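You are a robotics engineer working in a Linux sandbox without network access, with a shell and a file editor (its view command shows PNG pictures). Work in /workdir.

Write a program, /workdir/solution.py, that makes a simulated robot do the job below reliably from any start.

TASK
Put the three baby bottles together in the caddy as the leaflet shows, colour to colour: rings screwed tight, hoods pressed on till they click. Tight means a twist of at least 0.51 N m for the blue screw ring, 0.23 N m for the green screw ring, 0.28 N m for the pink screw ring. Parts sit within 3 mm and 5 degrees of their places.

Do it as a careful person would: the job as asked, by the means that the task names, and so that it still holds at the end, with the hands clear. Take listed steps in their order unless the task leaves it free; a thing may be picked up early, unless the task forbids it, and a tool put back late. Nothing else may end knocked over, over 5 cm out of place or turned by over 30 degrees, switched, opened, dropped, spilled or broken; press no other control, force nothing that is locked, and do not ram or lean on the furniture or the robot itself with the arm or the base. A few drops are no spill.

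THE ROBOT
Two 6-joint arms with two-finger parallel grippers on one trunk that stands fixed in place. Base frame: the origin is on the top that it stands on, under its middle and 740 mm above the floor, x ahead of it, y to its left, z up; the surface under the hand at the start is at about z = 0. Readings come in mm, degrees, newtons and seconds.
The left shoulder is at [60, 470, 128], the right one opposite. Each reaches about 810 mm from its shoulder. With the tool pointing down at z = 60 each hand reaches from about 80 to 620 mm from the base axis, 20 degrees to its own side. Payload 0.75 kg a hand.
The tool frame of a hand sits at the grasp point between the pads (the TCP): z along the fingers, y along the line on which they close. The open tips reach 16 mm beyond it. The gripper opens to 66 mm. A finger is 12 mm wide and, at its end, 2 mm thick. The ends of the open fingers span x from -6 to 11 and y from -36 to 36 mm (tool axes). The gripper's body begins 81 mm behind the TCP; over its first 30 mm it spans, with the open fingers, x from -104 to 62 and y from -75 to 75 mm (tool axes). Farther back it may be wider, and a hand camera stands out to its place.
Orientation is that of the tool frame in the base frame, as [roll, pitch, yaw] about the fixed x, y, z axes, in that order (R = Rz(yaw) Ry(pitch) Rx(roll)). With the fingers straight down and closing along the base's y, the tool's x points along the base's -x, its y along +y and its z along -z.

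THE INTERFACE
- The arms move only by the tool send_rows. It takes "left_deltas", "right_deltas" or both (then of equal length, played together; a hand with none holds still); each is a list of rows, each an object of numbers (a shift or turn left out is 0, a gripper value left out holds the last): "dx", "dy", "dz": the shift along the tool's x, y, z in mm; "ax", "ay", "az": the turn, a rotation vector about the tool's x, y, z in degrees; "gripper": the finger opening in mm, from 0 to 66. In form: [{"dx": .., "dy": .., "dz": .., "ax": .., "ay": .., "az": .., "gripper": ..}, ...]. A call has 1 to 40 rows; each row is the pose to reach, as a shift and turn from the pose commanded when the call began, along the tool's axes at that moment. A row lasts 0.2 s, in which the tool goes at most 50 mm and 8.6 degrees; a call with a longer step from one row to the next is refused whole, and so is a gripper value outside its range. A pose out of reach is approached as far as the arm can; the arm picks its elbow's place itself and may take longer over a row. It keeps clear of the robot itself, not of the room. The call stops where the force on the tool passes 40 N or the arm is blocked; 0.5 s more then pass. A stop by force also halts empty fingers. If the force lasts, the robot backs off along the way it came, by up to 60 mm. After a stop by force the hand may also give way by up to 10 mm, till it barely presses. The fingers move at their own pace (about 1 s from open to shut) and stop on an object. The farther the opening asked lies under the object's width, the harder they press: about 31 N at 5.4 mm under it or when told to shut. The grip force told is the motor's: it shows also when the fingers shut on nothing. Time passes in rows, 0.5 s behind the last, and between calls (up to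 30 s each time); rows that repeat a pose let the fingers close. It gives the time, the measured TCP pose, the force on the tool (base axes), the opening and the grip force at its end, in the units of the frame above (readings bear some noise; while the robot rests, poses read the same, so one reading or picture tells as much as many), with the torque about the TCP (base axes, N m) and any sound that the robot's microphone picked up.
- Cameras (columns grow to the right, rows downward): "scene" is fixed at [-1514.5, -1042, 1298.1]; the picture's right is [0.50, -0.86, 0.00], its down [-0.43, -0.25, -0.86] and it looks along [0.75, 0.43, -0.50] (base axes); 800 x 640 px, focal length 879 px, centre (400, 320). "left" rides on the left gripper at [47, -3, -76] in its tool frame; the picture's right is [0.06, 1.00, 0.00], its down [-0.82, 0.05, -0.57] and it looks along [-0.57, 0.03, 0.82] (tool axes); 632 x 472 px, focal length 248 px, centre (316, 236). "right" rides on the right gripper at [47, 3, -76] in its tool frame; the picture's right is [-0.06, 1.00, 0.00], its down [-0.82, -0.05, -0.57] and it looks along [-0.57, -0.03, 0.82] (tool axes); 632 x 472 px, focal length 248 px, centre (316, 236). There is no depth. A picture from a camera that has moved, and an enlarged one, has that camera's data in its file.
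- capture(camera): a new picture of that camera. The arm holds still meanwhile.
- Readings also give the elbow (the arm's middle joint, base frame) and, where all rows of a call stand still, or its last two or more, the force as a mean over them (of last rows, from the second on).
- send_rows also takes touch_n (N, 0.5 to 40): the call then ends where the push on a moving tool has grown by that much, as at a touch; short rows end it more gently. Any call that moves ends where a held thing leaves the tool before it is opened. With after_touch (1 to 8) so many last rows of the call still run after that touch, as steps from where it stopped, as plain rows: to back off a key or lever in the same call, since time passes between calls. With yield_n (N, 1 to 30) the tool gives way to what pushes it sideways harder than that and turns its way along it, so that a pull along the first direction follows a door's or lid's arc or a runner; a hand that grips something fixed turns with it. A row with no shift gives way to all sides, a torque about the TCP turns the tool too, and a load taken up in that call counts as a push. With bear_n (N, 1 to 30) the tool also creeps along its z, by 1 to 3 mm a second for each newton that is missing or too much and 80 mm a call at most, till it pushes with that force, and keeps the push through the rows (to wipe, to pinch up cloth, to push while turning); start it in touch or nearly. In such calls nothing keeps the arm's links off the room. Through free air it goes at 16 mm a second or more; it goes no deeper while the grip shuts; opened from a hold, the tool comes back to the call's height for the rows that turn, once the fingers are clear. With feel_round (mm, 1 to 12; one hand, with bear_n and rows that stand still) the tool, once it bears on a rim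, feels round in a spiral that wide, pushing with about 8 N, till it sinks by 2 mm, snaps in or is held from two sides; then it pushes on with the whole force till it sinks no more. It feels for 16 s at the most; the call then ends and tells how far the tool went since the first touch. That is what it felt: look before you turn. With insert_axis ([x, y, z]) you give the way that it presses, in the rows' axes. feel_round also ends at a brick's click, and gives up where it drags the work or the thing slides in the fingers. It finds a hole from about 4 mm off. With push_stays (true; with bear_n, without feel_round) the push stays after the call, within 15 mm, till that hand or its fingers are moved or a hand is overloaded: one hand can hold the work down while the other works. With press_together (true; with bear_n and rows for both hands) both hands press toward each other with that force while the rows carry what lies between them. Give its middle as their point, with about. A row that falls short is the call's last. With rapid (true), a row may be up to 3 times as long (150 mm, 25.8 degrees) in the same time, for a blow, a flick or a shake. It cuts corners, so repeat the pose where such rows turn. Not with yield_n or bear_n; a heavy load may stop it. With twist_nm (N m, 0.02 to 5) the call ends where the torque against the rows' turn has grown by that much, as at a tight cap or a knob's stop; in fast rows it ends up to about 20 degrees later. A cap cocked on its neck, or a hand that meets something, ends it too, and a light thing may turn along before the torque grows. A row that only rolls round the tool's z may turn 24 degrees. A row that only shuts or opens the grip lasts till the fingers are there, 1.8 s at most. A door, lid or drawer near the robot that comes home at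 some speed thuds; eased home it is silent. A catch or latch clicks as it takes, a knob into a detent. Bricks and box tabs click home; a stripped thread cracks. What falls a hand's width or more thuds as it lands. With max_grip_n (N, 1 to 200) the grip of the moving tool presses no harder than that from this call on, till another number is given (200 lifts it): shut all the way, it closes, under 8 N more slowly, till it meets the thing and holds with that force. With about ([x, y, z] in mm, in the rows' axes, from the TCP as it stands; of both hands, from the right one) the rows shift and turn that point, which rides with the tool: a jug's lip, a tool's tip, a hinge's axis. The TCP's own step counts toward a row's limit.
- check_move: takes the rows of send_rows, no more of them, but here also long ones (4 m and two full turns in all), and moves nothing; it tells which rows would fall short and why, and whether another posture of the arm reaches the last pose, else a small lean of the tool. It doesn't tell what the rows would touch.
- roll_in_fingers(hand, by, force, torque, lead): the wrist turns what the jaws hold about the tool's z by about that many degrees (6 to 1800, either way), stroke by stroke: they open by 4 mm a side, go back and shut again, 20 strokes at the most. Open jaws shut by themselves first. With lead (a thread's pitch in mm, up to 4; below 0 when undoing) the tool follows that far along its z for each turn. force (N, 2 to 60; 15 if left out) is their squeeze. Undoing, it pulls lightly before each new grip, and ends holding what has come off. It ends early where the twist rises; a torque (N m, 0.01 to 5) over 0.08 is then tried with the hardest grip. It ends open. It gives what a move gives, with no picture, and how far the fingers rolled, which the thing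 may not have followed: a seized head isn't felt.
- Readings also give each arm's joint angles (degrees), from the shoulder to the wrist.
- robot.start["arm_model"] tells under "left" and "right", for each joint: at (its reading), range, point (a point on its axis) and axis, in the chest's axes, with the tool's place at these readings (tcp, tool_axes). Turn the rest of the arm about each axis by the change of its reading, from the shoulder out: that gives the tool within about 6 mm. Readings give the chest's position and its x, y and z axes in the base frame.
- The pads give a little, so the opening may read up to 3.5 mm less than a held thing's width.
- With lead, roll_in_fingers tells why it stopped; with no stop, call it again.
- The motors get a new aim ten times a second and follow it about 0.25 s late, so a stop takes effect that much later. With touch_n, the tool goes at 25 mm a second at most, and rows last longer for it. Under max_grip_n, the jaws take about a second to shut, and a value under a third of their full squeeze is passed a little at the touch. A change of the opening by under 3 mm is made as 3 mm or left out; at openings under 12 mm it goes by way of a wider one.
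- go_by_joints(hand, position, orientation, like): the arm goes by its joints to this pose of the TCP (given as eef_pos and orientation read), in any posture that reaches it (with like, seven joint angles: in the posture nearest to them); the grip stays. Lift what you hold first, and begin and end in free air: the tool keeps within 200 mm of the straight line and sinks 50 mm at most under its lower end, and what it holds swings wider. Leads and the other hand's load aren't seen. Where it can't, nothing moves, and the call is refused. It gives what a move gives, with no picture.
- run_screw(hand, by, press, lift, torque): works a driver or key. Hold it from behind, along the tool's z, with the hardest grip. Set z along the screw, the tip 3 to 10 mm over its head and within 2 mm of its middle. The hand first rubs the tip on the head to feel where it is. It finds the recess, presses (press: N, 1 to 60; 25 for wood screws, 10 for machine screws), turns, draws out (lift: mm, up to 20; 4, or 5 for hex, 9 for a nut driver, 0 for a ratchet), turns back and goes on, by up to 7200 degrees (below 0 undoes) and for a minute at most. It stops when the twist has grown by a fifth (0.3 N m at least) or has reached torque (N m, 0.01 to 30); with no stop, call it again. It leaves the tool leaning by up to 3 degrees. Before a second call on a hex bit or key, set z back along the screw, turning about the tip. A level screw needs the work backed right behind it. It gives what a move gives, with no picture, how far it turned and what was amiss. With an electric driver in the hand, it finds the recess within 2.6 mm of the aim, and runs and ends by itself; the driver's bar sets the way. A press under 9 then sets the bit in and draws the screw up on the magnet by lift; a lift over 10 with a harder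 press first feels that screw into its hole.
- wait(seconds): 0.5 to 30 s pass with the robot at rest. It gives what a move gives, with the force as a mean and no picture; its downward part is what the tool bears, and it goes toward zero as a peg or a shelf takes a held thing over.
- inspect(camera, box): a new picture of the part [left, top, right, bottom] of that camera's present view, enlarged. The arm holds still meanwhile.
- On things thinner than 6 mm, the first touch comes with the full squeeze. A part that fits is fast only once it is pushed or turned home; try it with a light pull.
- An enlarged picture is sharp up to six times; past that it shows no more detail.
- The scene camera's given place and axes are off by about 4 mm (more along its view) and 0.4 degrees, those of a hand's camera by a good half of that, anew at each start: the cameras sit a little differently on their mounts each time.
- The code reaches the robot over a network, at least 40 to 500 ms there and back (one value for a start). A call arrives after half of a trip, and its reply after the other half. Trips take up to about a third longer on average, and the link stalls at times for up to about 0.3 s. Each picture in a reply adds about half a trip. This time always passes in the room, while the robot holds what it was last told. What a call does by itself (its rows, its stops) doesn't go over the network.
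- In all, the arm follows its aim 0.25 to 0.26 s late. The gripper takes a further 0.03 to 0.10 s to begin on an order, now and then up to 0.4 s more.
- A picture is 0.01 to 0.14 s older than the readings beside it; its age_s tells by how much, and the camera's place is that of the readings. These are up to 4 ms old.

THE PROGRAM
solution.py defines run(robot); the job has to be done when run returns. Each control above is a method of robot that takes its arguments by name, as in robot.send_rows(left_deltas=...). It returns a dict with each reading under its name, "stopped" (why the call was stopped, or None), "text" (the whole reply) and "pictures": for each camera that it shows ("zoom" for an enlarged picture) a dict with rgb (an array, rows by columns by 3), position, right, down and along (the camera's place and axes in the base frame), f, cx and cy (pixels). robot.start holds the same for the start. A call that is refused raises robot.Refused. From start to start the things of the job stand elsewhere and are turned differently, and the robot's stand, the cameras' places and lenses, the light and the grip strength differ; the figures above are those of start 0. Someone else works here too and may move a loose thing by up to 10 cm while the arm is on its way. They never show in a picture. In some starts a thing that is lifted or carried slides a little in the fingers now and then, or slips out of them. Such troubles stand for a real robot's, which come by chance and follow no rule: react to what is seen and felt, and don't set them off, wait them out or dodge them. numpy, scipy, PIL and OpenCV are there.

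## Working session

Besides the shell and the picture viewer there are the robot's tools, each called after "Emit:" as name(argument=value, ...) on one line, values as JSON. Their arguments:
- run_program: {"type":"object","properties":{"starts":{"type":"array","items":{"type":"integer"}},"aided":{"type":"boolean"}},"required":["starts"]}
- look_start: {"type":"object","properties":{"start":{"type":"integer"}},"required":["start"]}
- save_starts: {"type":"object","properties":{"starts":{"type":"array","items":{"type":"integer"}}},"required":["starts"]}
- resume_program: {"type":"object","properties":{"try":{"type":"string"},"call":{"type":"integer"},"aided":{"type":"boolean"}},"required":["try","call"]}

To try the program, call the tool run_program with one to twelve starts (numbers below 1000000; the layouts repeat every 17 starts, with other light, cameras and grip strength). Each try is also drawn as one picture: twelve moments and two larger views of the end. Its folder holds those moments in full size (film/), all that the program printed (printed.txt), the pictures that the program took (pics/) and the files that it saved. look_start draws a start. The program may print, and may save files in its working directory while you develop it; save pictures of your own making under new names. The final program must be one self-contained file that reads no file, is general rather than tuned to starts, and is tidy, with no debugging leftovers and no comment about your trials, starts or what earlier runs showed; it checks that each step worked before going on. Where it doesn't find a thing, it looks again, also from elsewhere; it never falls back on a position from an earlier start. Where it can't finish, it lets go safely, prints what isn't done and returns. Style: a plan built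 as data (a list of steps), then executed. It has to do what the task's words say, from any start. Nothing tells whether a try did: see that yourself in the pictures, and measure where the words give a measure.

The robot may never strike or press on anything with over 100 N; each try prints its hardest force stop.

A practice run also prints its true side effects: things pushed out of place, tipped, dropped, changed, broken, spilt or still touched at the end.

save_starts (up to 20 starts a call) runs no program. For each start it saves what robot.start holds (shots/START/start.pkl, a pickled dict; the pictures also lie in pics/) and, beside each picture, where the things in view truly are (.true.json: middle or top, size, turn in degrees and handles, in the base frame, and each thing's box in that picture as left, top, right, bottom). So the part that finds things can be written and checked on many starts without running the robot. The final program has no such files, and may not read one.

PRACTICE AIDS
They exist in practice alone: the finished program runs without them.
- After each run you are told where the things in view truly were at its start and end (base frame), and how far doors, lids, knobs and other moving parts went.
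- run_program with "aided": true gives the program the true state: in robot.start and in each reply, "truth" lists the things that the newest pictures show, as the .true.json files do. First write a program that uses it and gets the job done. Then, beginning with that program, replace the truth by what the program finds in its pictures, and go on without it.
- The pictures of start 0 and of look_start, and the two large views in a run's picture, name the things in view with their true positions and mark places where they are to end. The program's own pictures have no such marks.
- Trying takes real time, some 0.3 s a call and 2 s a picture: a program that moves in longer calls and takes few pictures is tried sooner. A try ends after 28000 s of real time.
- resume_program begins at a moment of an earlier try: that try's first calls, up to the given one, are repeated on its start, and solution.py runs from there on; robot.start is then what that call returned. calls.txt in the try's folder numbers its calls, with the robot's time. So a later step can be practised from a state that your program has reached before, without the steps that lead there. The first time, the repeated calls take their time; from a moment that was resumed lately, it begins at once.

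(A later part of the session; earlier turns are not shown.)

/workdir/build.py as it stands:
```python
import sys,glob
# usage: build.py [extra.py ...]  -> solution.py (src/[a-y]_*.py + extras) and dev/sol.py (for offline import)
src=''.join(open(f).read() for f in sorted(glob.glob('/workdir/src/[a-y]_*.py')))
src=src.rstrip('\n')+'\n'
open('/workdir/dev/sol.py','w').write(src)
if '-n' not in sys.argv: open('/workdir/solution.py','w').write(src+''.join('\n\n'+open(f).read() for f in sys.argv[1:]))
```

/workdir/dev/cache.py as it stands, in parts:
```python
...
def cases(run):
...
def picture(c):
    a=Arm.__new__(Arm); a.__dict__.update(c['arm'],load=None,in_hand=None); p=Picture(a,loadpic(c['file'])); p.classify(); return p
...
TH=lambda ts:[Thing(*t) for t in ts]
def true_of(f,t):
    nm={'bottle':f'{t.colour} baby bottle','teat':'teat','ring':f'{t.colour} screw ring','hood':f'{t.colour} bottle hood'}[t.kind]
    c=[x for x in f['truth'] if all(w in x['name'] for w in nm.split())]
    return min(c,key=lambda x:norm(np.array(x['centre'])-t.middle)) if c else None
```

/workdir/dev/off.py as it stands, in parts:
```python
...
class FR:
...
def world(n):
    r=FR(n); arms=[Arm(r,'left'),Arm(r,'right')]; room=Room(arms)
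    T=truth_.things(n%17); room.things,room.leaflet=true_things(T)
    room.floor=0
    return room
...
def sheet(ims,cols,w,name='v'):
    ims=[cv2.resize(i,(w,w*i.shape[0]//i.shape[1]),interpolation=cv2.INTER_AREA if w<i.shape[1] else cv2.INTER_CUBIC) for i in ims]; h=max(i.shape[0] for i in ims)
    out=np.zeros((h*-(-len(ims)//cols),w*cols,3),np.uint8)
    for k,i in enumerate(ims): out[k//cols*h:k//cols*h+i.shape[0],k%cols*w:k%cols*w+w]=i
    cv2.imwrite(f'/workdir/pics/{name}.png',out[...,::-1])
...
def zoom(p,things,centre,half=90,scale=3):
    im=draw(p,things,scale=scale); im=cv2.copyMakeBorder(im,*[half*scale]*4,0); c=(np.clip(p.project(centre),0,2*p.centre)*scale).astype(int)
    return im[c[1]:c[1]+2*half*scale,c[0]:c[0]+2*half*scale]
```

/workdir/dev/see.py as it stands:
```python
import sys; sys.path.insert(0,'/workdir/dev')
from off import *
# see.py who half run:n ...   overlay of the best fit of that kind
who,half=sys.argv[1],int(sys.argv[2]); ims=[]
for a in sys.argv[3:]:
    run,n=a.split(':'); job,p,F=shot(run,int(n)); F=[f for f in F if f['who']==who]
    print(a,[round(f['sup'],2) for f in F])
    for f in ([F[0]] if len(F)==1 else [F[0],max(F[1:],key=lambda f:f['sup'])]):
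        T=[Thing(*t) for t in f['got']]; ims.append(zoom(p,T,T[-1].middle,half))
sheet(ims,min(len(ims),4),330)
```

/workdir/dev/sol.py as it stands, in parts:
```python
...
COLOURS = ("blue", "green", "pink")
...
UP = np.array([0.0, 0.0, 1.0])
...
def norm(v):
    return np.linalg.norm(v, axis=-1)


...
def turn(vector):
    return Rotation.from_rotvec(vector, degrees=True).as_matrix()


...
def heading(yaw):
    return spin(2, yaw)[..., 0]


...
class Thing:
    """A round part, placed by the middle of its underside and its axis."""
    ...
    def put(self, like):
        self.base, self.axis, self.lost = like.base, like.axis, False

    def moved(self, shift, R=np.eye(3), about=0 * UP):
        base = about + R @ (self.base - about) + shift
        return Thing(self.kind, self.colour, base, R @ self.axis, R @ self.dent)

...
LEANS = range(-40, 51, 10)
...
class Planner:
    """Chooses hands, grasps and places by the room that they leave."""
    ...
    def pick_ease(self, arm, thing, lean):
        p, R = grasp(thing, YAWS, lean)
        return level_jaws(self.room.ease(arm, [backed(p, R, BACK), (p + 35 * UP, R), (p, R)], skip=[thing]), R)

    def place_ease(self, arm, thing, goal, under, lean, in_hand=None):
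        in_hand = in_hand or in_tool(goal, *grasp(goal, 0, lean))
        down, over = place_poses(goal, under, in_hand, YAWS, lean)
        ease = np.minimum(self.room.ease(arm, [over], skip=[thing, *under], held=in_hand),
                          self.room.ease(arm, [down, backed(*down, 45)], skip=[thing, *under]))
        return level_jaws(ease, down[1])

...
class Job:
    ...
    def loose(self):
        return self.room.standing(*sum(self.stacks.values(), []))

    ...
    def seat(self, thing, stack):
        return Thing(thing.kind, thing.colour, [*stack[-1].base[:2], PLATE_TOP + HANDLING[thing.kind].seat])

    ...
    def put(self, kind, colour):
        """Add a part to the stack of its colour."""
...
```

```bash
cd /workdir; cat > dev/t32.py <<'E'
import sys,time; sys.path.insert(0,'/workdir/dev')
from off import *
for n in (map(int,sys.argv[1:]) if sys.argv[1:] else range(17)):
    room=world(n); job=Job(FR(n)); job.room=room; job.arms=room.arms; P=job.planner=Planner(room)
    job.stacks={t.colour:[t] for t in room.things if t.kind=='cup'}
    for c in COLOURS:
        b=[t for t in job.loose() if t.kind=='bottle' and t.colour==c]
        if b: b[0].put(job.seat(b[0],job.stacks[c])); job.stacks[c].append(b[0])
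    print(n,job.stacks['green'][0].base[:2])
    f=lambda E:' '.join(f'{e:3.0f}' if e>0 else '  .' for e in E)
    for c in COLOURS:
        stack=job.stacks[c]
        thing=min([t for t in job.loose() if t.kind=='teat'],key=lambda t:norm(t.base-stack[0].base),default=None)
        if thing is None: continue
        goal=job.seat(thing,stack)
        print(f'  {c:6}',' || '.join(f([P.pick_ease(a,thing,l).max() for l in LEANS])+' |'+f([P.place_ease(a,thing,goal,stack,l).max() for l in LEANS]) for a in job.arms))
        thing.put(goal); stack.append(thing)
E
python3 build.py -n; python3 dev/t32.py
```

```text
0 [179.  64.]
  blue    20  20  20  16   4  13  14  14  13  10 | 20  20  20  20  20  20  20  20  20  20 ||   .   .   .   .   .   .   .   .   .   . | 20  18   .   .   .   .   .  14  20  20
  green   20  20  20  20  20  20  20  20  20  20 | 20  20  20  20  12  20  20  20  20  20 ||  20  20  17   .   .   .  20  20  20  20 | 20  20  20  11   .   8  20  20  20  20
  pink    20  20  20  20  20  20  20  20  20  20 | 20  20  20  16   .  13  20  20  20  20 ||   .   .   .   .   .   .   .   .   .   . | 20  20  20  20   .  20  20  20  20  20
1 [ 410. -120.]
  blue    20  20  20  20  12  20  20  20  20  20 |  .   .   .   .   .   .   .   .   .   . ||  20  20  20  20   .  20  20  20  20  20 | 20  20  20  20  20  20  20  20  20  20
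  green   20  20  20  20  20  20  20  20  20  20 | 20   .   .   .   .   .   .   .  20  20 ||  20   .   .   .   .   .   .   .  20  20 | 20  20  20  20  20  20  20  20  20  20
  pink    20  20  20  20  20  20  20  20  20  20 | 20  20  11   .   .   .   8  20  20  20 ||   .   .   .   .   .   .   .   .   .  14 | 20  20  20  20   .  20  20  20  20  20
2 [329. -37.]
  blue    20  20  20  20  20  20  20  20  20  20 | 20  20  20  20  20  20  20  20  20  20 ||   .   .   .   .   .   .   .   .   .   . | 20  20  20  12   .   8  20  20  20  20
  green   20  20  20  20  20  20  20  20  20  20 | 20  20  20  20   .  20  20  20  19   7 ||   .   .   .   .   .   .   .   .   .   . | 20  20  20  20  20  20  20  20  20  20
  pink    20  20  20  20  20  20  20  20  20  20 | 19  18   .   .   .   .   .  20  19   9 ||   .   .   .   .   .   .   .   .   .   . | 20  20  20  20  20  20  20  20  20  20
3 [273.  -8.]
  blue    20  20  20  20  20  20  20  20  20  20 | 20  20  20  20   4  20  20  20  20  20 ||   .   .   .   .   .   .   .   .   .   . | 20  20  20  20   7  20  20  20  20  20
  green   20  20  20  20  20  20  20  20  20  20 | 20  20  20  20  20  20  20  20  20  20 ||   .   .   .   .   .   .   .   .   .   . | 20  20  20  20  20  20  20  20  20  20
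  pink    20  18  14   6   .   .   3   5   4   2 | 20  20  20  20   .  20  20  20  20  20 ||   .   .   .   .   .   .   .   .   .   . | 20  20  20  20   .  20  20  20  20  20
4 [331.  24.]
  blue    20  20  20  20  20  20  20  20  20  12 | 20  20  20   .   .   .  20  20  20  20 ||   .   .   .   .   .   .   .   .   .   . | 20  20  20  20  20  20  20  20  20  20
  green   20  20  20  20  20  20  20  20  20  20 | 20  20  20  20  20  20  20  20  20  20 ||   .   .   .   .   .   .   .   .   .   . | 20  20  20  20   .  20  20  20  18  15
  pink    20  20  20  20  20  20  20  20  20  20 | 20  20  20  20  20  20  20  20  20  20 ||   .   .   .   .   .   .   .   .   .   . | 20  20   6   .   .   .   0  20  15  11
5 [326.  41.]
  blue     4  14  14  20  20  20  20  14   4   1 | 20  20  20  20  20  20  20  20  20  20 ||   .   6  16  20  20  20  18   8   .   . | 20  16   .   .   .   .   .  20  20  20
  green   20  20  20  20  20  20  20  20  20  20 | 20  20  20  20  20  20  20  20  18  12 ||   .   .   .   .   .   .   .   .   .   . | 20  20  20  20   .  19  20  20  20  20
  pink    20  20  20  20  20  20  20  20  20  20 | 20  20  20  20   .  18  20  20  18  10 ||   .   .   .   .   .   .   .   .   .   . | 20  20  20  20  20  20  20  20  20  20
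6 [195.  26.]
  blue     7  11  13   8   .   3  13  10   .   . | 20  20  14   .   .   .  10  20  20  20 ||   .   .   .   .   .   .   .   .   .   . | 20  18   .   .   .   .   .  15  20  20
  green   20  20  20  15   .  13  16  16  14  11 | 20  20  20  20  15  20  20  20  20  20 ||   .   .   .   .   .   .   .   .   .   . | 20  20  20  20   5  20  20  20  20  20
  pink    20  20  20  20  20  20  20  20  20  20 | 20  20  20  20  20  20  20  20  20  20 ||   .   .   .   .   .   .   .   .   .   . | 20  20  20  20  20  20  20  20  20  20
7 [ 318. -127.]
  blue    18  14   9   .   .   .   8  14  17  14 | 20  20  20  14   .  11  20  20  20  20 ||  18  14  20  20  20  20  20   9   5   3 | 20  20  20  20  20  20  20  20  20  20
  green    .   .   .   .   .   .   .   .   .   . | 20  19   .   .   .   .   .  20  18  10 ||  20  20  20  20  20  20  20  20  20  20 | 20  20  20  20  20  20  20  20  20  20
  pink    20  20  20  20  20  20  20  20  20  20 |  .   .   .   .   .   .   .   .   .  10 ||   .   .   .   .   .   .   .   .   .   . | 20  20  20  20  20  20  20  20  20  20
8 [191. -36.]
  blue    20  20  20  20  20  20  20  20  20  20 | 20  13   .   .   .   .   .  11  20  20 ||  20  20  20  20   .  20  20  20  20  20 | 20  20  19   .   .   .  15  20  20  20
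  green   20  20  20  20   8  17  20  20  19  15 | 20  20  20  20   1  20  20  20  20  20 ||   .   .   .   .   .   .   .   .   .   . | 20  20  20  20  14  20  20  20  20  20
  pink    20  20  20  20  20  20  20  20  20  20 | 20  20  20  20  20  20  20  20  20  20 ||   .   .   .   .   .   .   .   .   .   . | 20  20  20  20  20  20  20  20  20  20
9 [327. -43.]
  blue     9  14  17  20  20  20  20  15   8  13 | 20  20  20  20  20  20  20  20  20  20 ||   .   9  15  20  20  20  19  10   .   . | 20  20  20  17   .  15  20  20  20  20
  green   20  20  20  20  20  20  20  20  20  15 | 20  20  20  17   .  15  20  20  17  11 ||   .   .   .   .   .   .   .   .   .   5 | 20  20  20  20  20  20  20  20  20  20
  pink    20  20  20  20  20  20  20  20  20  20 | 19  15   .   .   .   .   .  20  17  11 ||   .   .   .   .   .   .   .   .   .   . | 20  20  20  20  20  20  20  20  20  20
10 [272. -91.]
  blue     2  20  20  20  20  20  20  20   3   7 | 20  20   2   .   .   .   .  20  20  20 ||   .   6  19  20  20  20  20  13   .   . | 20  20  20  20  20  20  20  20  20  20
  green   20  20  20  20  20  20  20  20  20  20 | 20  20  20   .   .   .  20  20  20  20 ||   .   .   .   .   .   .   .   .   .   4 | 20  20  20  20  20  20  20  20  20  20
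  pink    20  20  20  20  20  20  20  20  20  20 | 20  19  20   1   .   .  20  19  20  20 ||   .   .   .   .   .   .   .   .   .   . | 20  20  20  20  20  20  20  20  20  20
11 [323. -52.]
  blue    16  20  20  20  20  20  20  20  20  16 | 20   7   .   .   .   .   .   3  20  20 ||  14  14  11   1   .   6  11  14  14  14 | 20  20  20  20  20  20  20  20  20  20
  green   20  20  20  20  20  20  20  20  20  20 | 20  20  20  10   .   3  20  20  20  20 ||   .   .   .   .   .   .   .   .   .   . | 20  20  20  20  20  20  20  20  17  14
12 [265. -31.]
  blue    20  20  20  20  20  20  20  20  20  20 | 20  20  20   0   .   .  20  20  20  20 ||   8  20  15  13   .  11  20  19  12   . | 20  20  20  20  20  20  20  20  20  20
  green   20  20  20  20  20  20  20  20  20  20 | 20  20  20  20   8  20  20  20  20  20 ||   .   .   .   .   .   .   .   .   .   . | 20  20  20  20  20  20  20  20  20  20
13 [204.  47.]
  blue    20  20  20  20  20  20  20  20  20  13 | 20  20  20   2   .   .  20  20  20  20 ||   .   .   .   .   .   .   .   .   .   . | 20  19   .   .   .   .   .  17  20  20
  green   20  20  20  20  20  20  20  20  20  20 | 20  20  20  20  20  20  20  20  20  20 ||   .   .   .   .   .   .   .   .   .   . | 20  20  20  20   7  20  20  20  20  20
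  pink    20  20  20  20  20  20  20  20  20  20 | 20  20  20  20  20  20  20  20  20  20 ||   .   .   .   .   .   .   .   .   .   . | 20  20  20  20  19  20  20  20  20  20
14 [332. -25.]
  blue    20  20  20  20  20  20  20  20  20  20 | 20  20  20  20  20  20  20  20  20  20 ||   7   7   8  20   .  19  19  16   6   . | 20  20  20   .   .   .  20  20  20  20
  green   18  20  20  20  12  20  20  20  20  20 | 20  20  20  20   .  20  20  20  16  11 ||  15  20  20  20  10  20  20  20  15  13 | 20  20  20  20  20  20  20  20  20  20
  pink    20  20  20  20  20  20  20  20  20  20 | 20  20   .   .   .   .   .  20  16  11 ||   .   .   .   .   .   .   .   .   .  16 | 20  20  20  20  20  20  20  20  20  20
15 [ 362. -118.]
  blue    20  20  20  20  20  20  20  20  20  20 |  .   .   .   .   .   .   .   .   .   . ||  20  20   .   .   .   .   .  20  20  20 | 20  20  20  20  20  20  20  20  20  20
  green   20  20  20  20  20  20  20  20  20  20 | 20   8   .   .   .   .   .   9  20  20 ||   .   .   .   .   .   .   .   .   .   . | 20  20  20  20  20  20  20  20  20  20
  pink    20  20  20  20  20  20  20  20  20  20 | 20  20  20   4   .   .  20  20  20  20 ||   .   .   .   .   .   .   .   .   .   . | 20  20  20  20  20  20  20  20  20  15
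16 [ 307. -118.]
  blue     7   .   .   .   .   .   .   .   9   7 |  .   .   .   .   .   .   .   .   .  20 ||  16  20  20  20  20  20  20  20  17  16 | 20  20  20  20  20  20  20  20  20  20
  green   20  20  20  20  20  20  20  20  20  20 | 20  20   .   .   .   .   .  20  20  20 ||   .   .   .   .   .   .   .   .   .   9 | 20  20  20  20  20  20  20  20  20  17
  pink    20  20  20  20  20  20  20  20  20  20 | 20  20  20  20   .  20  20  20  20  20 ||   .   .   .   .   .   .   .   .   .   9 | 20  20  20  20  20  20  20  20  19  10
```

```bash
cd /workdir; grep -n -A22 "== 5 put" runs/051_start159/printed.txt | cut -c1-190; grep -n -A18 "== 5 put" runs/050_start142/printed.txt | cut -c1-190;  python3 dev/see.py see_load 70 051_start159:173 050_start142:181 2>&1 | tail -3
```

```text
73:== 5 put ['teat', 'green'] n=162 real 329
74-  [165] fit teat locate sup 0.99 seen 1.00 d [0.5 0.3 0. ] -> [ 94.6 307.3  19.5] tilt 0.0 | [97.0, 305.0, 20.0] yaw -95.0 tilt 0
75-  [168] fit teat locate sup 0.98 seen 1.00 d [ 0.1 -0.1  0. ] -> [ 94.7 307.1  19.5] tilt 0.0 | [97.0, 305.0, 20.0] yaw -95.0 tilt 0
76-  [173] picked teat left lean -20 gap 18.0 | [97.0, 305.0, 56.0] yaw -96.0 tilt 0
77-  [176] fit teat see_load sup 0.78 seen 0.54 d [0.8 0.5 0.7] -> [241.5   4.1 159. ] tilt 0.8 | [242.0, 1.0, 160.0] yaw -35.0 tilt 0
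78-  [176] fit teat see_load sup 0.73 seen 0.56 d [0.8 0.7 1.1] -> [241.6   4.4 157. ] tilt 1.1 | [242.0, 1.0, 160.0] yaw -35.0 tilt 0
79-  [176] fit teat see_load sup 0.92 seen 0.58 d [0.5 0.6 0.7] -> [241.3   4.2 154. ] tilt 0.7 | [242.0, 1.0, 160.0] yaw -35.0 tilt 0
80-  [176] fit teat see_load sup 0.80 seen 0.57 d [0.6 0.6 1.1] -> [241.4   4.3 151.9] tilt 0.9 | [242.0, 1.0, 160.0] yaw -35.0 tilt 0
81-  [176] fit teat see_load sup 0.69 seen 0.58 d [ 0.5 -0.3  0.3] -> [241.3   3.4 148.7] tilt 0.6 | [242.0, 1.0, 160.0] yaw -35.0 tilt 0
82-  [176] load [241.3   4.2 154. ] tilt 0.7 gap 18.0
83-  [176] fit bottle locate sup 0.72 seen 0.91 d [-1.5  2.   0.1] -> [194.   29.7  63. ] tilt 0.0 | [195.0, 27.0, 63.0] yaw -92.0 tilt 0
84-  [180] down 3 at [194.2  30.3 113.2] F [ 2.2 -3.8  5.7] | [195.0, 27.0, 138.0] yaw -36.0 tilt 0
85-  [181] down 1 at [193.7  30.6 109. ] F [ 1.4 -3.   5.4] | [195.0, 28.0, 134.0] yaw -36.0 tilt 0
86-  [184] placed teat at [194.   29.7 132.5] | [194.0, 27.0, 133.0] yaw -35.0 tilt 0
87-  [187] fit teat locate sup 0.79 seen 1.00 d [ 0.5 -1.   0.2] -> [194.2  28.6 132.7] tilt 0.2 | [194.0, 27.0, 133.0] yaw -35.0 tilt 0
88-  [187] fit teat check_top sup 0.79 seen 0.93 d [-0.6 -0.1  0.5] -> [193.9  28.7 133. ] tilt 0.2 | [194.0, 27.0, 133.0] yaw -35.0 tilt 0
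89-== 6 put ['teat', 'pink'] n=187 real 387
90-  [190] fit teat locate sup 0.97 seen 1.00 d [-0.3  0.1 -0. ] -> [429.3 437.8  19.5] tilt 0.0 | [432.0, 434.0, 20.0] yaw -22.0 tilt 0
91-  [193] fit teat locate sup 1.00 seen 1.00 d [ 0.1  0.1 -0. ] -> [429.4 437.9  19.5] tilt 0.1 | [432.0, 434.0, 20.0] yaw -22.0 tilt 0
92-  [198] picked teat left lean 10 gap 18.3 | [433.0, 435.0, 56.0] yaw -21.0 tilt 0
93-  [202] fit teat see_load sup 0.86 seen 0.63 d [ 0.3 -1.2  1.4] -> [284.6 -12.6 187. ] tilt 1.3 | [285.0, -14.0, 188.0] yaw -81.0 tilt 1
94-  [202] fit teat see_load sup 0.79 seen 0.64 d [ 0.3 -2.1  1.7] -> [284.6 -13.5 184.8] tilt 1.2 | [285.0, -14.0, 188.0] yaw -81.0 tilt 1
95-  [202] fit teat see_load sup 0.47 seen 0.73 d [-0.4  0.7 -0.2] -> [283.9 -10.7 180.3] tilt 0.5 | [285.0, -14.0, 188.0] yaw -81.0 tilt 1
74:== 5 put ['teat', 'green'] n=171 real 325
75-  [174] fit teat locate sup 1.00 seen 1.00 d [0.1 0.3 0. ] -> [ 94.8 306.1  19.5] tilt 0.0 | [97.0, 305.0, 20.0] yaw -95.0 tilt 0
76-  [177] fit teat locate sup 1.00 seen 1.00 d [0. 0. 0.] -> [ 94.8 306.1  19.5] tilt 0.0 | [97.0, 305.0, 20.0] yaw -95.0 tilt 0
77-  [182] picked teat left lean -20 gap 18.4 | [97.0, 305.0, 55.0] yaw -96.0 tilt 0
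78-  [185] fit teat see_load sup 0.82 seen 0.54 d [0.9 0.2 0.6] -> [238.5  37.1 159.3] tilt 0.8 | [239.0, 35.0, 159.0] yaw -36.0 tilt 0
79-  [185] fit teat see_load sup 0.82 seen 0.54 d [1.  0.3 1.1] -> [238.6  37.2 157.3] tilt 1.2 | [239.0, 35.0, 159.0] yaw -36.0 tilt 0
80-  [185] fit teat see_load sup 0.80 seen 0.57 d [ 0.4  0.  -0.2] -> [237.9  36.9 153.4] tilt 0.0 | [239.0, 35.0, 159.0] yaw -36.0 tilt 0
81-  [185] fit teat see_load sup 0.76 seen 0.57 d [0.4 0.1 0.1] -> [238.   37.  151.2] tilt 0.2 | [239.0, 35.0, 159.0] yaw -36.0 tilt 0
82-  [185] fit teat see_load sup 0.80 seen 0.57 d [0.5 0.1 0.4] -> [238.  37. 149.] tilt 0.4 | [239.0, 35.0, 159.0] yaw -36.0 tilt 0
83-  [185] load [238.5  37.1 159.3] tilt 0.8 gap 18.4
84-  [185] fit bottle locate sup 0.86 seen 0.88 d [-1.8  1.4  0. ] -> [195.5  30.3  62.9] tilt 0.1 | [196.0, 29.0, 63.0] yaw -91.0 tilt 0
85-  [188] down 3 at [196.1  30.1 114.7] F [ 1.7 -3.9  6.8] | [197.0, 28.0, 134.0] yaw -36.0 tilt 1
86-  [189] down 2 at [195.9  28.9 112.7] F [ 5.  -6.6 12. ] | [196.0, 27.0, 132.0] yaw -36.0 tilt 0
87-  [192] placed teat at [195.5  30.2 132.5] | [197.0, 28.0, 133.0] yaw -36.0 tilt 0
88-  [195] fit teat locate sup 0.72 seen 1.00 d [ 0.3 -0.9  0.1] -> [196.   29.3 132.6] tilt 0.1 | [197.0, 28.0, 133.0] yaw -36.0 tilt 0
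89-  [195] fit teat check_top sup 0.69 seen 0.93 d [0.3 0.1 0.4] -> [196.1  29.3 132.9] tilt 0.3 | [197.0, 28.0, 133.0] yaw -36.0 tilt 0
90-  [198] fit teat locate sup 0.64 seen 1.00 d [-0.8 -0.4  0. ] -> [194.9  29.1 132.5] tilt 0.1 | [197.0, 28.0, 133.0] yaw -36.0 tilt 0
91-  [198] fit teat check_top sup 0.76 seen 0.97 d [ 0.3 -0.1  0.5] -> [195.2  28.8 133. ] tilt 0.8 | [197.0, 28.0, 133.0] yaw -36.0 tilt 0
92-== 6 put ['teat', 'pink'] n=198 real 386
    h,fn=run_pics(run)[-len(caps):][caps.index(n)]; p=Picture(job.arms[h=='right'],loadpic(fn)); p.classify()
                                    ~~~~~~~~~~^^^
ValueError: 173 is not in list
```

```bash
cd /workdir; python3 dev/see.py see_load 80 051_start159:176 050_start142:185 2>&1 | tail -3
```

```text
051_start159:176 [np.float64(0.78), np.float64(0.73), np.float64(0.92), np.float64(0.8), np.float64(0.69)]
050_start142:185 [np.float64(0.82), np.float64(0.82), np.float64(0.8), np.float64(0.76), np.float64(0.8)]
```

View /workdir/pics/v.png

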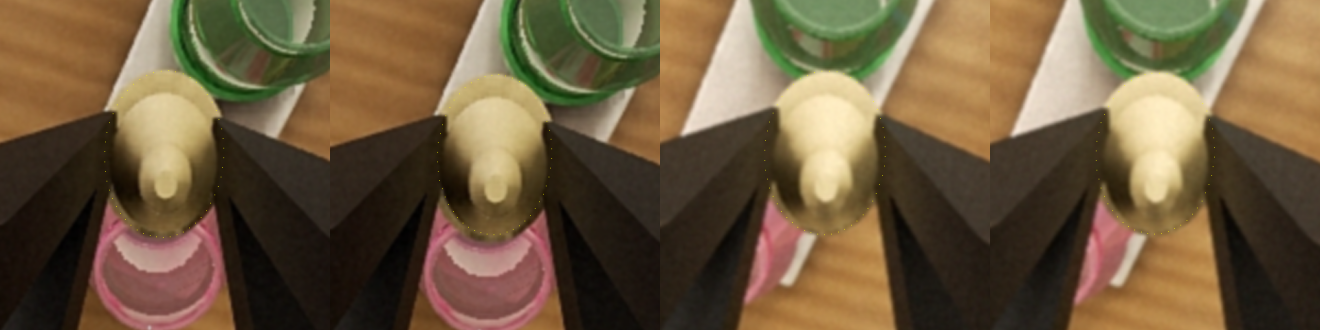

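```bash
cd /workdir; awk '/== 6 put/,0' runs/051_start145/printed.txt | grep -v see_load | cut -c1-170 | head -50; echo; awk '/== 4 put/,0' runs/051_start147/printed.txt | grep -v see_load | cut -c1-170 | head -44; cat dev/off.py
```

```text
== 6 put ['teat', 'pink'] n=185 real 370
  [188] fit teat locate sup 0.89 seen 1.00 d [ 0.5 -1.8 -0. ] -> [401.7 415.4  19.5] tilt 0.0 | [407.0, 417.0, 20.0] yaw -174.0 tilt 0
  [191] fit teat locate sup 0.83 seen 1.00 d [0.1 0.5 0.1] -> [401.9 415.8  19.6] tilt 0.1 | [407.0, 417.0, 20.0] yaw -174.0 tilt 0
  [196] picked teat left lean 30 gap 18.6 | [407.0, 418.0, 56.0] yaw -175.0 tilt 0
  [200] load [ 338.3 -100.9  184.8] tilt 0.5 gap 18.6
  [200] fit bottle locate sup 0.82 seen 0.74 d [-0.3  0.7  0.2] -> [ 316.6 -126.1   63. ] tilt 0.1 | [323.0, -126.0, 63.0] yaw 32.0 tilt 0
  [204] down 3 at [ 316.4 -126.2  115.7] F [ 1.9 -5.2  7.1] | [321.0, -123.0, 135.0] yaw -155.0 tilt 1
  [205] down 2 at [ 317.5 -126.   111.8] F [ 11.8 -24.5   6. ] | [323.0, -125.0, 132.0] yaw -151.0 tilt 15
  [208] placed teat at [ 316.6 -126.1  132.5] | [329.0, -134.0, 127.0] yaw -150.0 tilt 42
  [211] fit teat locate sup 0.63 seen 1.00 d [ 3.9 -0.6  0.2] -> [ 320.6 -126.7  132.7] tilt 0.1 | [329.0, -134.0, 127.0] yaw -150.0 tilt 45
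  [211] fit teat check_top sup 0.44 seen 1.00 d [1.5 0.8 9.9] -> [ 321.9 -126.   142.4] tilt 2.1 | [329.0, -134.0, 127.0] yaw -150.0 tilt 45
  [214] fit teat locate sup 0.57 seen 0.73 d [-0.6 -0.2 -0. ] -> [ 319.9 -126.9  132.5] tilt 0.0 | [329.0, -134.0, 127.0] yaw -150.0 tilt 45
  [214] fit teat check_top sup 0.48 seen 1.00 d [-2.2 -0.5  9.6] -> [ 317.6 -127.4  142.1] tilt 2.3 | [329.0, -134.0, 127.0] yaw -150.0 tilt 45
  [217] fit teat locate sup 0.61 seen 0.72 d [ 0.1 -0.1  0. ] -> [ 320.  -127.1  132.5] tilt 0.0 | [329.0, -134.0, 127.0] yaw -150.0 tilt 45
  [217] fit teat check_top sup 0.57 seen 1.00 d [-0.8 -0.3  9.7] -> [ 319.1 -127.3  142.2] tilt 7.1 | [329.0, -134.0, 127.0] yaw -150.0 tilt 45
TROUBLE 217 the teat does not sit in its place
  [223] notice teat True [ 318.  -128.5  138.6] axis [0.04 0.14 0.99] | [329.0, -134.0, 127.0] yaw -150.0 tilt 45
  [229] fit teat locate sup 0.62 seen 1.00 d [7.1 3.7 0.1] -> [ 325.  -124.8  138.7] tilt 8.2 | [329.0, -134.0, 127.0] yaw -150.0 tilt 45
  [232] fit teat locate sup 0.58 seen 1.00 d [ 1.1 -1.6 -0.1] -> [ 326.  -126.3  138.5] tilt 8.2 | [329.0, -134.0, 127.0] yaw -150.0 tilt 45
  [237] picked teat right lean 10 gap 16.2 | [330.0, -137.0, 164.0] yaw -166.0 tilt 42
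  [240] load [ 331.4 -111.9  182.2] tilt 0.1 gap 16.2
  [240] fit bottle locate sup 0.88 seen 1.00 d [1.4 0.7 0.1] -> [ 321.4 -126.5   63. ] tilt 0.2 | [327.0, -126.0, 63.0] yaw 21.0 tilt 0
  [243] down 3 at [ 322.  -125.2  117.9] F [-1.1 -1.3  7. ] | [324.0, -131.0, 127.0] yaw 171.0 tilt 56
  [244] down 2 at [ 324.  -123.9  114.5] F [ 4.7  5.5 15. ] | [325.0, -131.0, 126.0] yaw 171.0 tilt 55
  [247] placed teat at [ 321.3 -126.4  132.5] | [324.0, -139.0, 129.0] yaw 170.0 tilt 76
  [250] fit teat locate sup 0.60 seen 1.00 d [-1.  -0.8  0.1] -> [ 320.3 -127.2  132.6] tilt 0.0 | [324.0, -139.0, 129.0] yaw 170.0 tilt 76
  [250] fit teat check_top sup 0.56 seen 1.00 d [-0.1 -0.2  2.9] -> [ 320.2 -127.4  135.4] tilt 3.0 | [324.0, -139.0, 129.0] yaw 170.0 tilt 76
  [253] fit teat locate sup 0.63 seen 1.00 d [0.3 1.  0.1] -> [ 320.8 -126.   132.6] tilt 0.1 | [324.0, -139.0, 129.0] yaw 170.0 tilt 76
  [253] fit teat check_top sup 0.60 seen 1.00 d [0.9 1.  2.3] -> [ 321.5 -125.2  134.8] tilt 1.4 | [324.0, -139.0, 129.0] yaw 170.0 tilt 76
  [256] fit teat locate sup 0.62 seen 1.00 d [-0.5  0.9 -0. ] -> [ 320.1 -125.   132.5] tilt 0.1 | [324.0, -139.0, 129.0] yaw 170.0 tilt 76
  [256] fit teat check_top sup 0.40 seen 1.00 d [-0.7 -0.5  6.2] -> [ 319.3 -125.7  138.7] tilt 2.1 | [324.0, -139.0, 129.0] yaw 170.0 tilt 76
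TROUBLE 256 the teat does not sit in its place
  [262] notice teat True [ 316.6 -138.5  127.5] axis [ 0.01 -0.87  0.5 ] | [324.0, -139.0, 129.0] yaw 170.0 tilt 76
  [262] relay teat tilt 60 to [ 240. -240.   20.] tilt 0 by right 10
  [266] fit teat locate sup 0.59 seen 0.61 d [ 4.6  7.4 -0.1] -> [ 321.3 -131.1  127.4] tilt 60.0 | [324.0, -139.0, 129.0] yaw 170.0 tilt 76
  [269] fit teat locate sup 0.56 seen 0.63 d [0.3 1.9 0. ] -> [ 321.5 -129.2  127.5] tilt 60.0 | [324.0, -139.0, 129.0] yaw 170.0 tilt 76
TROUBLE 273 the teat is not in the fingers
  [276] relay teat tilt 60 to [ 240. -240.   20.] tilt 0 by right -20
  [280] fit teat locate sup 0.66 seen 0.62 d [-1.3 -0.   0.2] -> [ 320.2 -129.3  127.7] tilt 60.0 | [322.0, -137.0, 131.0] yaw 168.0 tilt 66
  [283] fit teat locate sup 0.71 seen 0.63 d [ 0.5  0.7 -0. ] -> [ 320.7 -128.6  127.5] tilt 60.0 | [322.0, -137.0, 131.0] yaw 168.0 tilt 66
TROUBLE 287 the teat is not in the fingers
TROUBLE the teat is not in the fingers
Traceback (most recent call last):
  File "solution.py", line 1740, in run
    try: getattr(job,action)(*args); break
         ~~~~~~~~~~~~~~~~~~~^^^^^^^
  File "solution.py", line 1478, in put
    self.fetch(kind, stack)
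    ~~~~~~~~~~^^^^^^^^^^^^^
  File "solution.py", line 1495, in fetch

== 4 put ['teat', 'blue'] n=140 real 280
  [147] fit teat locate sup 0.75 seen 1.00 d [-3.4 -2.6  0.1] -> [408.2  34.4  19.6] tilt 0.1 | [411.0, 36.0, 20.0] yaw -97.0 tilt 0
  [150] fit teat locate sup 0.79 seen 1.00 d [-0.3 -0.3  0.3] -> [408.   34.1  19.8] tilt 0.1 | [411.0, 36.0, 20.0] yaw -97.0 tilt 0
  [157] picked teat left lean 40 gap 18.4 | [412.0, 40.0, 58.0] yaw -99.0 tilt 0
  [160] load [ 263.9 -106.7  156.5] tilt 1.2 gap 18.2
  [160] fit bottle locate sup 0.86 seen 0.88 d [-1.3  1.2  0.6] -> [ 332.1 -134.5   63.5] tilt 0.1 | [332.0, -136.0, 63.0] yaw 164.0 tilt 0
  [169] down 3 at [ 331.9 -134.4  111.5] F [  6.4 -11.4   7.6] | [330.0, -133.0, 131.0] yaw -44.0 tilt 26
  [172] placed teat at [ 332.1 -134.5  132.5] | [334.0, -149.0, 129.0] yaw -10.0 tilt 73
  [175] fit teat locate sup 0.68 seen 0.82 d [ 0.6 -2.1  0.1] -> [ 332.5 -136.6  132.6] tilt 0.1 | [334.0, -149.0, 129.0] yaw -9.0 tilt 73
  [175] fit teat check_top sup 0.62 seen 1.00 d [-0.9 -0.8  5.5] -> [ 331.8 -137.4  138. ] tilt 2.3 | [334.0, -149.0, 129.0] yaw -9.0 tilt 73
  [178] fit teat locate sup 0.69 seen 1.00 d [0.5 1.3 0.1] -> [ 333.  -135.5  132.6] tilt 0.1 | [334.0, -149.0, 129.0] yaw -9.0 tilt 73
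  [178] fit teat check_top sup 0.46 seen 0.93 d [1.3 0.9 1. ] -> [ 334.4 -134.4  133.5] tilt 3.6 | [334.0, -149.0, 129.0] yaw -9.0 tilt 73
  [181] fit teat locate sup 0.67 seen 0.88 d [-1.1 -0.1  0.2] -> [ 331.8 -135.4  132.7] tilt 0.2 | [334.0, -149.0, 129.0] yaw -9.0 tilt 73
  [181] fit teat check_top sup 0.50 seen 1.00 d [-1.2  0.2  4.8] -> [ 331.  -135.2  137.3] tilt 3.6 | [334.0, -149.0, 129.0] yaw -9.0 tilt 73
TROUBLE 181 the teat does not sit in its place
  [187] notice teat True [ 336.7 -133.2  139.3] axis [0.3  0.17 0.94] | [334.0, -149.0, 129.0] yaw -9.0 tilt 73
  [192] fit teat locate sup 0.45 seen 1.00 d [ 4.2 -4.8  0. ] -> [ 340.8 -137.9  139.4] tilt 20.0 | [334.0, -149.0, 129.0] yaw -9.0 tilt 73
  [195] fit teat locate sup 0.50 seen 1.00 d [-0.3  0.6 -0.1] -> [ 340.6 -137.4  139.3] tilt 20.0 | [334.0, -149.0, 129.0] yaw -9.0 tilt 73
TROUBLE 199 the teat is not in the fingers
  [205] fit teat locate sup 0.53 seen 1.00 d [-5.7 -1.7  0. ] -> [ 334.8 -139.   139.4] tilt 20.0 | [333.0, -149.0, 129.0] yaw -10.0 tilt 73
  [208] fit teat locate sup 0.55 seen 1.00 d [-0.1 -0.8  0.2] -> [ 334.7 -139.8  139.6] tilt 20.0 | [333.0, -149.0, 129.0] yaw -10.0 tilt 73
TROUBLE 212 the teat is not in the fingers
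  [218] fit teat locate sup 0.54 seen 1.00 d [-1.8 -0.3  0.1] -> [ 332.9 -140.2  139.5] tilt 20.1 | [334.0, -149.0, 129.0] yaw -11.0 tilt 71
  [221] fit teat locate sup 0.46 seen 1.00 d [-0.  -1.2  0.2] -> [ 332.9 -141.3  139.5] tilt 20.1 | [334.0, -149.0, 129.0] yaw -11.0 tilt 71
TROUBLE 225 the teat is not in the fingers
TROUBLE the teat is not in the fingers
Traceback (most recent call last):
  File "solution.py", line 1740, in run
    try: getattr(job,action)(*args); break
         ~~~~~~~~~~~~~~~~~~~^^^^^^^
  File "solution.py", line 1478, in put
    self.fetch(kind, stack)
    ~~~~~~~~~~^^^^^^^^^^^^^
  File "solution.py", line 1500, in fetch
    self.pick(arm, thing, lean)
    ~~~~~~~~~^^^^^^^^^^^^^^^^^^
  File "solution.py", line 1685, in w
    r=f(s,*a,**k); x=show(s,r,*a,**k)
  File "solution.py", line 1393, in pick
    self.check_hold(arm, thing)
    ~~~~~~~~~~~~~~~^^^^^^^^^^^^
  File "solution.py", line 1401, in check_hold
    raise Trouble(f"the {thing} is not in the fingers")
<run_path>.Trouble: the teat is not in the fingers
from sol import *
import pickle,truth_
np.set_printoptions(precision=1,suppress=True,linewidth=170)
class FR:
    def __init__(s,n): s.start=pickle.load(open(f'/workdir/shots/{n}/start.pkl','rb'))
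def true_things(T):
    out=[];leaf=None
    for t in T:
        w=t['name'].split(); k=w[-1]; p=np.array([*t['centre'][:2],0.])
        if k in SECTIONS: out.append(Thing(k,w[0] if k!='teat' else 'cream',p))
        if k=='caddy': out+=[Thing('cup',c,p+heading(t['yaw'])*84*i+10*UP) for c,i in zip(COLOURS,(-1,0,1))]
        if k=='leaflet': n=heading(t['yaw']+90); leaf=(p-96.5*n,n)
    return out,leaf
def world(n):
    r=FR(n); arms=[Arm(r,'left'),Arm(r,'right')]; room=Room(arms)
    T=truth_.things(n%17); room.things,room.leaflet=true_things(T)
    room.floor=0
    return room
import json,glob
def loadpic(f):
    d=json.load(open(f[:-4]+'.json')); d['rgb']=cv2.imread(f)[...,::-1].copy(); return d
def run_pics(run):
    return [(f.split('_')[-1][:-4],f) for f in sorted(glob.glob(f'/workdir/runs/{run}/pics/*.png')) if 'scene' not in f and '/000_' not in f and 'zoom' not in f]
def run_truth(run):
    out={}
    for l in pickle.load(open(f'/workdir/runs/{run}/log.pkl','rb'))[:56]:
        for t in l['reply'].get('truth',[]): out.setdefault((t['name'],tuple(t['centre'][:2])),t)
    return list(out.values())
SURV=['025_start4','025_start12']+[f'026_start{n}' for n in (32,33,25,23,18,28)]
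def sheet(ims,cols,w,name='v'):
    ims=[cv2.resize(i,(w,w*i.shape[0]//i.shape[1]),interpolation=cv2.INTER_AREA if w<i.shape[1] else cv2.INTER_CUBIC) for i in ims]; h=max(i.shape[0] for i in ims)
    out=np.zeros((h*-(-len(ims)//cols),w*cols,3),np.uint8)
    for k,i in enumerate(ims): out[k//cols*h:k//cols*h+i.shape[0],k%cols*w:k%cols*w+w]=i
    cv2.imwrite(f'/workdir/pics/{name}.png',out[...,::-1])
def survey_pics(run):
    n=int(run.split('start')[1]); r=FR(n); arms={h:Arm(r,h) for h in('left','right')}
    P=[Picture(arms[h],loadpic(f)) for h,f in run_pics(run)[:16]]
    for a in arms.values():
        learn_colours(a,[p for p in P if p.arm is a])
    for p in P: p.classify()
    return arms,P
def show_maps(p):
    m=dict(p.maps,hidden=p.hidden,cream=0*p.hidden); C=dict(pink=(255,60,160),blue=(40,100,255),green=(40,220,40),cream=(200,200,0),wood=(60,35,10),hidden=(0,60,60))
    return np.clip(sum(m[k][...,None]*np.array(c) for k,c in C.items()),0,255).astype(np.uint8)
def draw(p,things,im=None,scale=1,col=(255,255,0)):
    im=cv2.resize((p.tone**2).astype(np.uint8),None,fx=scale,fy=scale,interpolation=cv2.INTER_CUBIC) if im is None else im
    for t in things:
        if (t.middle-p.eye)@p.axes[:,2]<30: continue
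        for u in p.project(t.outline(p.eye)[0])*scale:
            if 0<=u[0]<im.shape[1] and 0<=u[1]<im.shape[0]: im[int(u[1]),int(u[0])]=col
    return im
def calibrated(run):
    n=int(run.split('start')[1]); r=FR(n); arms={h:Arm(r,h) for h in('left','right')}
    cal,things,leaf=pickle.load(open(f'/tmp/cal_{run}.pkl','rb'))
    for h,a in arms.items(): a.offset,a.stand,a.mount,a.wood,a.vividness=cal[h]
    P=[Picture(arms[h],loadpic(f)) for h,f in run_pics(run)[:16]]
    for p in P: p.classify()
    room=Room(list(arms.values())); room.things=[t.copy() for t in things]; room.leaflet=leaf; room.floor=0
    return room,P

Thing.copy=lambda t:t.moved(0)
def restore(run,k):
    S=pickle.load(open(f'/workdir/runs/{run}/states.pkl','rb'))[k][2]; job=Job(FR(int(run.split('start')[1])) if False else FR(0))
    T=job.room.things=[Thing(*t) for t in S['things']]; job.stacks={c:[T[i] for i in s] for c,s in S['stacks'].items()}; job.room.leaflet=S['leaflet']; job.room.floor=0
    for a,d in zip(job.arms,S['arms']): a.__dict__.update(d)
    return job
def pic(job,run,i,gap=66):
    h,f=run_pics(run)[i]; a=job.arms[h=='right']; a.gap=gap; p=Picture(a,loadpic(f)); p.classify(); return p
def moves(run,arms):
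    """replay the log: yields (n, arm, q before, aims, q after, log entry)"""
    for l in pickle.load(open(f'/workdir/runs/{run}/log.pkl','rb')):
        if l['name']=='go_by_joints':
            a=arms[l['args']['hand']=='right']; a.aim=np.delete(l['args']['like'],2); a.read(l['reply'])
        if l['name']=='send_rows':
            h=[k.split('_')[0] for k in l['args'] if k.endswith('deltas')][0]; a=arms[h=='right']; q0=a.q; p0,R0=a.chain(a.aim)[:2]
            rows=np.array([[r[k] for k in('dx','dy','dz','ax','ay','az')] for r in l['args'][h+'_deltas']])
            aims=np.vstack([a.aim,a.unchain(p0+rows[:,:3]@R0.T,R0@turn(rows[:,3:]))]); a.aim=aims[-1]; a.read(l['reply'])
            yield l['n'],a,q0,aims,a.q,l
def context(run,n):
    st=pickle.load(open(f'/workdir/runs/{run}/states.pkl','rb')); k=max(k for k in st if st[k][0]<=n)
    job=restore(run,k); job.planner=Planner(job.room)
    for t,l in zip(job.room.things,st[k][2].get('lost',[])): t.lost=l
    L={l['n']:l for l in pickle.load(open(f'/workdir/runs/{run}/log.pkl','rb'))}
    last=max((m for m in L if m<=n and 'left_eef_pos' in L[m]['reply']),default=None)
    if last:
        for a in job.arms: a.read(L[last]['reply'])
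    return job,L
def shot(run,n):
    job,L=context(run,n); caps=[m for m in L if L[m]['name']=='capture']
    h,fn=run_pics(run)[-len(caps):][caps.index(n)]; p=Picture(job.arms[h=='right'],loadpic(fn)); p.classify()
    return job,p,[f for f in pickle.load(open(f'/workdir/runs/{run}/fits.pkl','rb')) if f['n']==n]
def zoom(p,things,centre,half=90,scale=3):
    im=draw(p,things,scale=scale); im=cv2.copyMakeBorder(im,*[half*scale]*4,0); c=(np.clip(p.project(centre),0,2*p.centre)*scale).astype(int)
    return im[c[1]:c[1]+2*half*scale,c[0]:c[0]+2*half*scale]
```

```bash
cd /workdir; grep -n "TROUBLE.*teat" runs/05[01]*/printed.txt | cut -c1-150; cat > dev/t33.py <<'E'
import sys,time; sys.path.insert(0,'/workdir/dev')
from cache import *
def askew(seat):
    for tilt in range(0,91,15):
        back,lift=np.interp(tilt,[0,15,45,75,90],[0,4,4,5.5,6]),np.interp(tilt,[0,45,75,90],[0,0,10,14])
        for yaw in range(0,360,20 if tilt else 360):
            yield seat.moved(lift*UP-back*heading(yaw),turn(tilt*heading(yaw+90)),seat.base)
ims=[]
for a in sys.argv[1:]:
    run,ns=a.split(':'); C={c['n']:c for c in cases(run)}; P=[]; t0=time.time()
    for n in map(int,ns.split(',')):
        c=C[n]; p=picture(c); f=[f for f in c['fits'] if f['who']=='locate'][0]; st=TH(f['got']); others=TH(f['others'])
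        fit=p.fit(st[:2],others+st[2:],give=(6,6,.5)); P.append((p,fit.things,others))
    tt=true_of(f,st[2]); tb=true_of(f,st[1]); print(a,'true',np.array(tt['centre'])-[*tb['centre'][:2],0],tt['tilt'],tb['tilt'])
    res=[]
    for cand in askew(Thing('teat','cream',[0,0,113])):
        F=[p.fit([cand.moved(s[1].base*[1,1,0])],o+s,(1,1,1),(2,2,2)) for p,s,o in P]
        res.append((np.mean([f.support for f in F]),cand,F))
    res.sort(key=lambda r:-r[0])
    for s,cand,F in res[:4]: print('  ',round(s,2),cand.middle,round(cand.tilt),[(round(f.support,2),(f.thing.middle-b[1].base*[1,1,0]).round().tolist(),round(f.thing.tilt)) for f,(p,b,o) in zip(F,P)])
    print('  upright',[round(r[0],2) for r in res if r[1].tilt<1],round(time.time()-t0))
    ims+=[zoom(f.picture,[f.thing],f.thing.middle,50,4) for f in res[0][2]]
sheet(ims,6,260)
E
python3 dev/t33.py 051_start145:211,214,217 051_start145:250,253,256 051_start147:175,178,181 | sed 's/np.float64//g'
```

```text
runs/050_start136/printed.txt:77:TROUBLE 178 the teat does not sit in its place
runs/050_start137/printed.txt:95:TROUBLE 197 the teat does not sit in its place
runs/050_start148/printed.txt:62:TROUBLE 150 the teat has moved
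runs/051_start145/printed.txt:109:TROUBLE 217 the teat does not sit in its place
runs/051_start145/printed.txt:130:TROUBLE 256 the teat does not sit in its place
runs/051_start145/printed.txt:135:TROUBLE 273 the teat is not in the fingers
runs/051_start145/printed.txt:139:TROUBLE 287 the teat is not in the fingers
runs/051_start145/printed.txt:140:TROUBLE the teat is not in the fingers
runs/051_start147/printed.txt:78:TROUBLE 181 the teat does not sit in its place
runs/051_start147/printed.txt:82:TROUBLE 199 the teat is not in the fingers
runs/051_start147/printed.txt:85:TROUBLE 212 the teat is not in the fingers
runs/051_start147/printed.txt:88:TROUBLE 225 the teat is not in the fingers
runs/051_start147/printed.txt:89:TROUBLE the teat is not in the fingers
051_start145:211,214,217 true [  3.  -8. 127.] 45 0
   0.86 [  4.9  -8.5 126.8] 45 [((0.86), [4.0, -9.0, 127.0], 45), ((0.83), [3.0, -9.0, 128.0], 42), ((0.88), [3.0, -9.0, 128.0], 42)]
   0.7 [  1.7  -9.6 126.8] 45 [((0.88), [3.0, -9.0, 128.0], 43), ((0.63), [1.0, -9.0, 126.0], 44), ((0.59), [1.0, -9.0, 126.0], 44)]
   0.67 [  2.9  -5.  129.9] 30 [((0.61), [2.0, -6.0, 130.0], 31), ((0.68), [3.0, -5.0, 130.0], 31), ((0.73), [3.0, -5.0, 129.0], 32)]
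   0.65 [  1.   -5.7 129.9] 30 [((0.78), [1.0, -7.0, 131.0], 32), ((0.54), [2.0, -6.0, 130.0], 30), ((0.65), [2.0, -6.0, 130.0], 29)]
  upright [(0.45)] 7
051_start145:250,253,256 true [ -2. -13. 129.] 76 0
   0.86 [ -2.3 -13.1 128. ] 75 [((0.94), [-2.0, -13.0, 128.0], 75), ((0.78), [-2.0, -13.0, 129.0], 75), ((0.85), [-3.0, -13.0, 129.0], 76)]
   0.66 [ -6.7 -11.5 128. ] 75 [((0.83), [-6.0, -11.0, 128.0], 73), ((0.67), [-4.0, -10.0, 126.0], 75), ((0.49), [-7.0, -14.0, 127.0], 75)]
   0.66 [ -6.1 -10.5 127.8] 60 [((0.89), [-5.0, -10.0, 130.0], 63), ((0.55), [-5.0, -9.0, 129.0], 61), ((0.52), [-7.0, -12.0, 128.0], 61)]
   0.65 [  2.3 -13.1 128. ] 75 [((0.64), [1.0, -12.0, 128.0], 75), ((0.73), [1.0, -13.0, 129.0], 74), ((0.59), [1.0, -15.0, 130.0], 75)]
  upright [(0.45)] 8
051_start147:175,178,181 true [  2. -13. 129.] 73 0
   0.83 [  2.3 -13.1 128. ] 75 [((0.83), [1.0, -14.0, 129.0], 72), ((0.86), [2.0, -14.0, 129.0], 73), ((0.8), [1.0, -13.0, 130.0], 71)]
   0.71 [  1.7   9.6 126.8] 45 [((0.9), [2.0, 9.0, 128.0], 45), ((0.46), [3.0, 12.0, 125.0], 45), ((0.76), [0.0, 9.0, 129.0], 46)]
   0.67 [  2.1 -12.  127.8] 60 [((0.74), [1.0, -13.0, 130.0], 63), ((0.62), [1.0, -14.0, 128.0], 61), ((0.65), [2.0, -12.0, 129.0], 60)]
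   0.64 [ -4.9   8.5 126.8] 45 [((0.77), [-4.0, 8.0, 128.0], 45), ((0.66), [-3.0, 10.0, 127.0], 43), ((0.5), [-7.0, 9.0, 128.0], 45)]
  upright [(0.4)] 7
```

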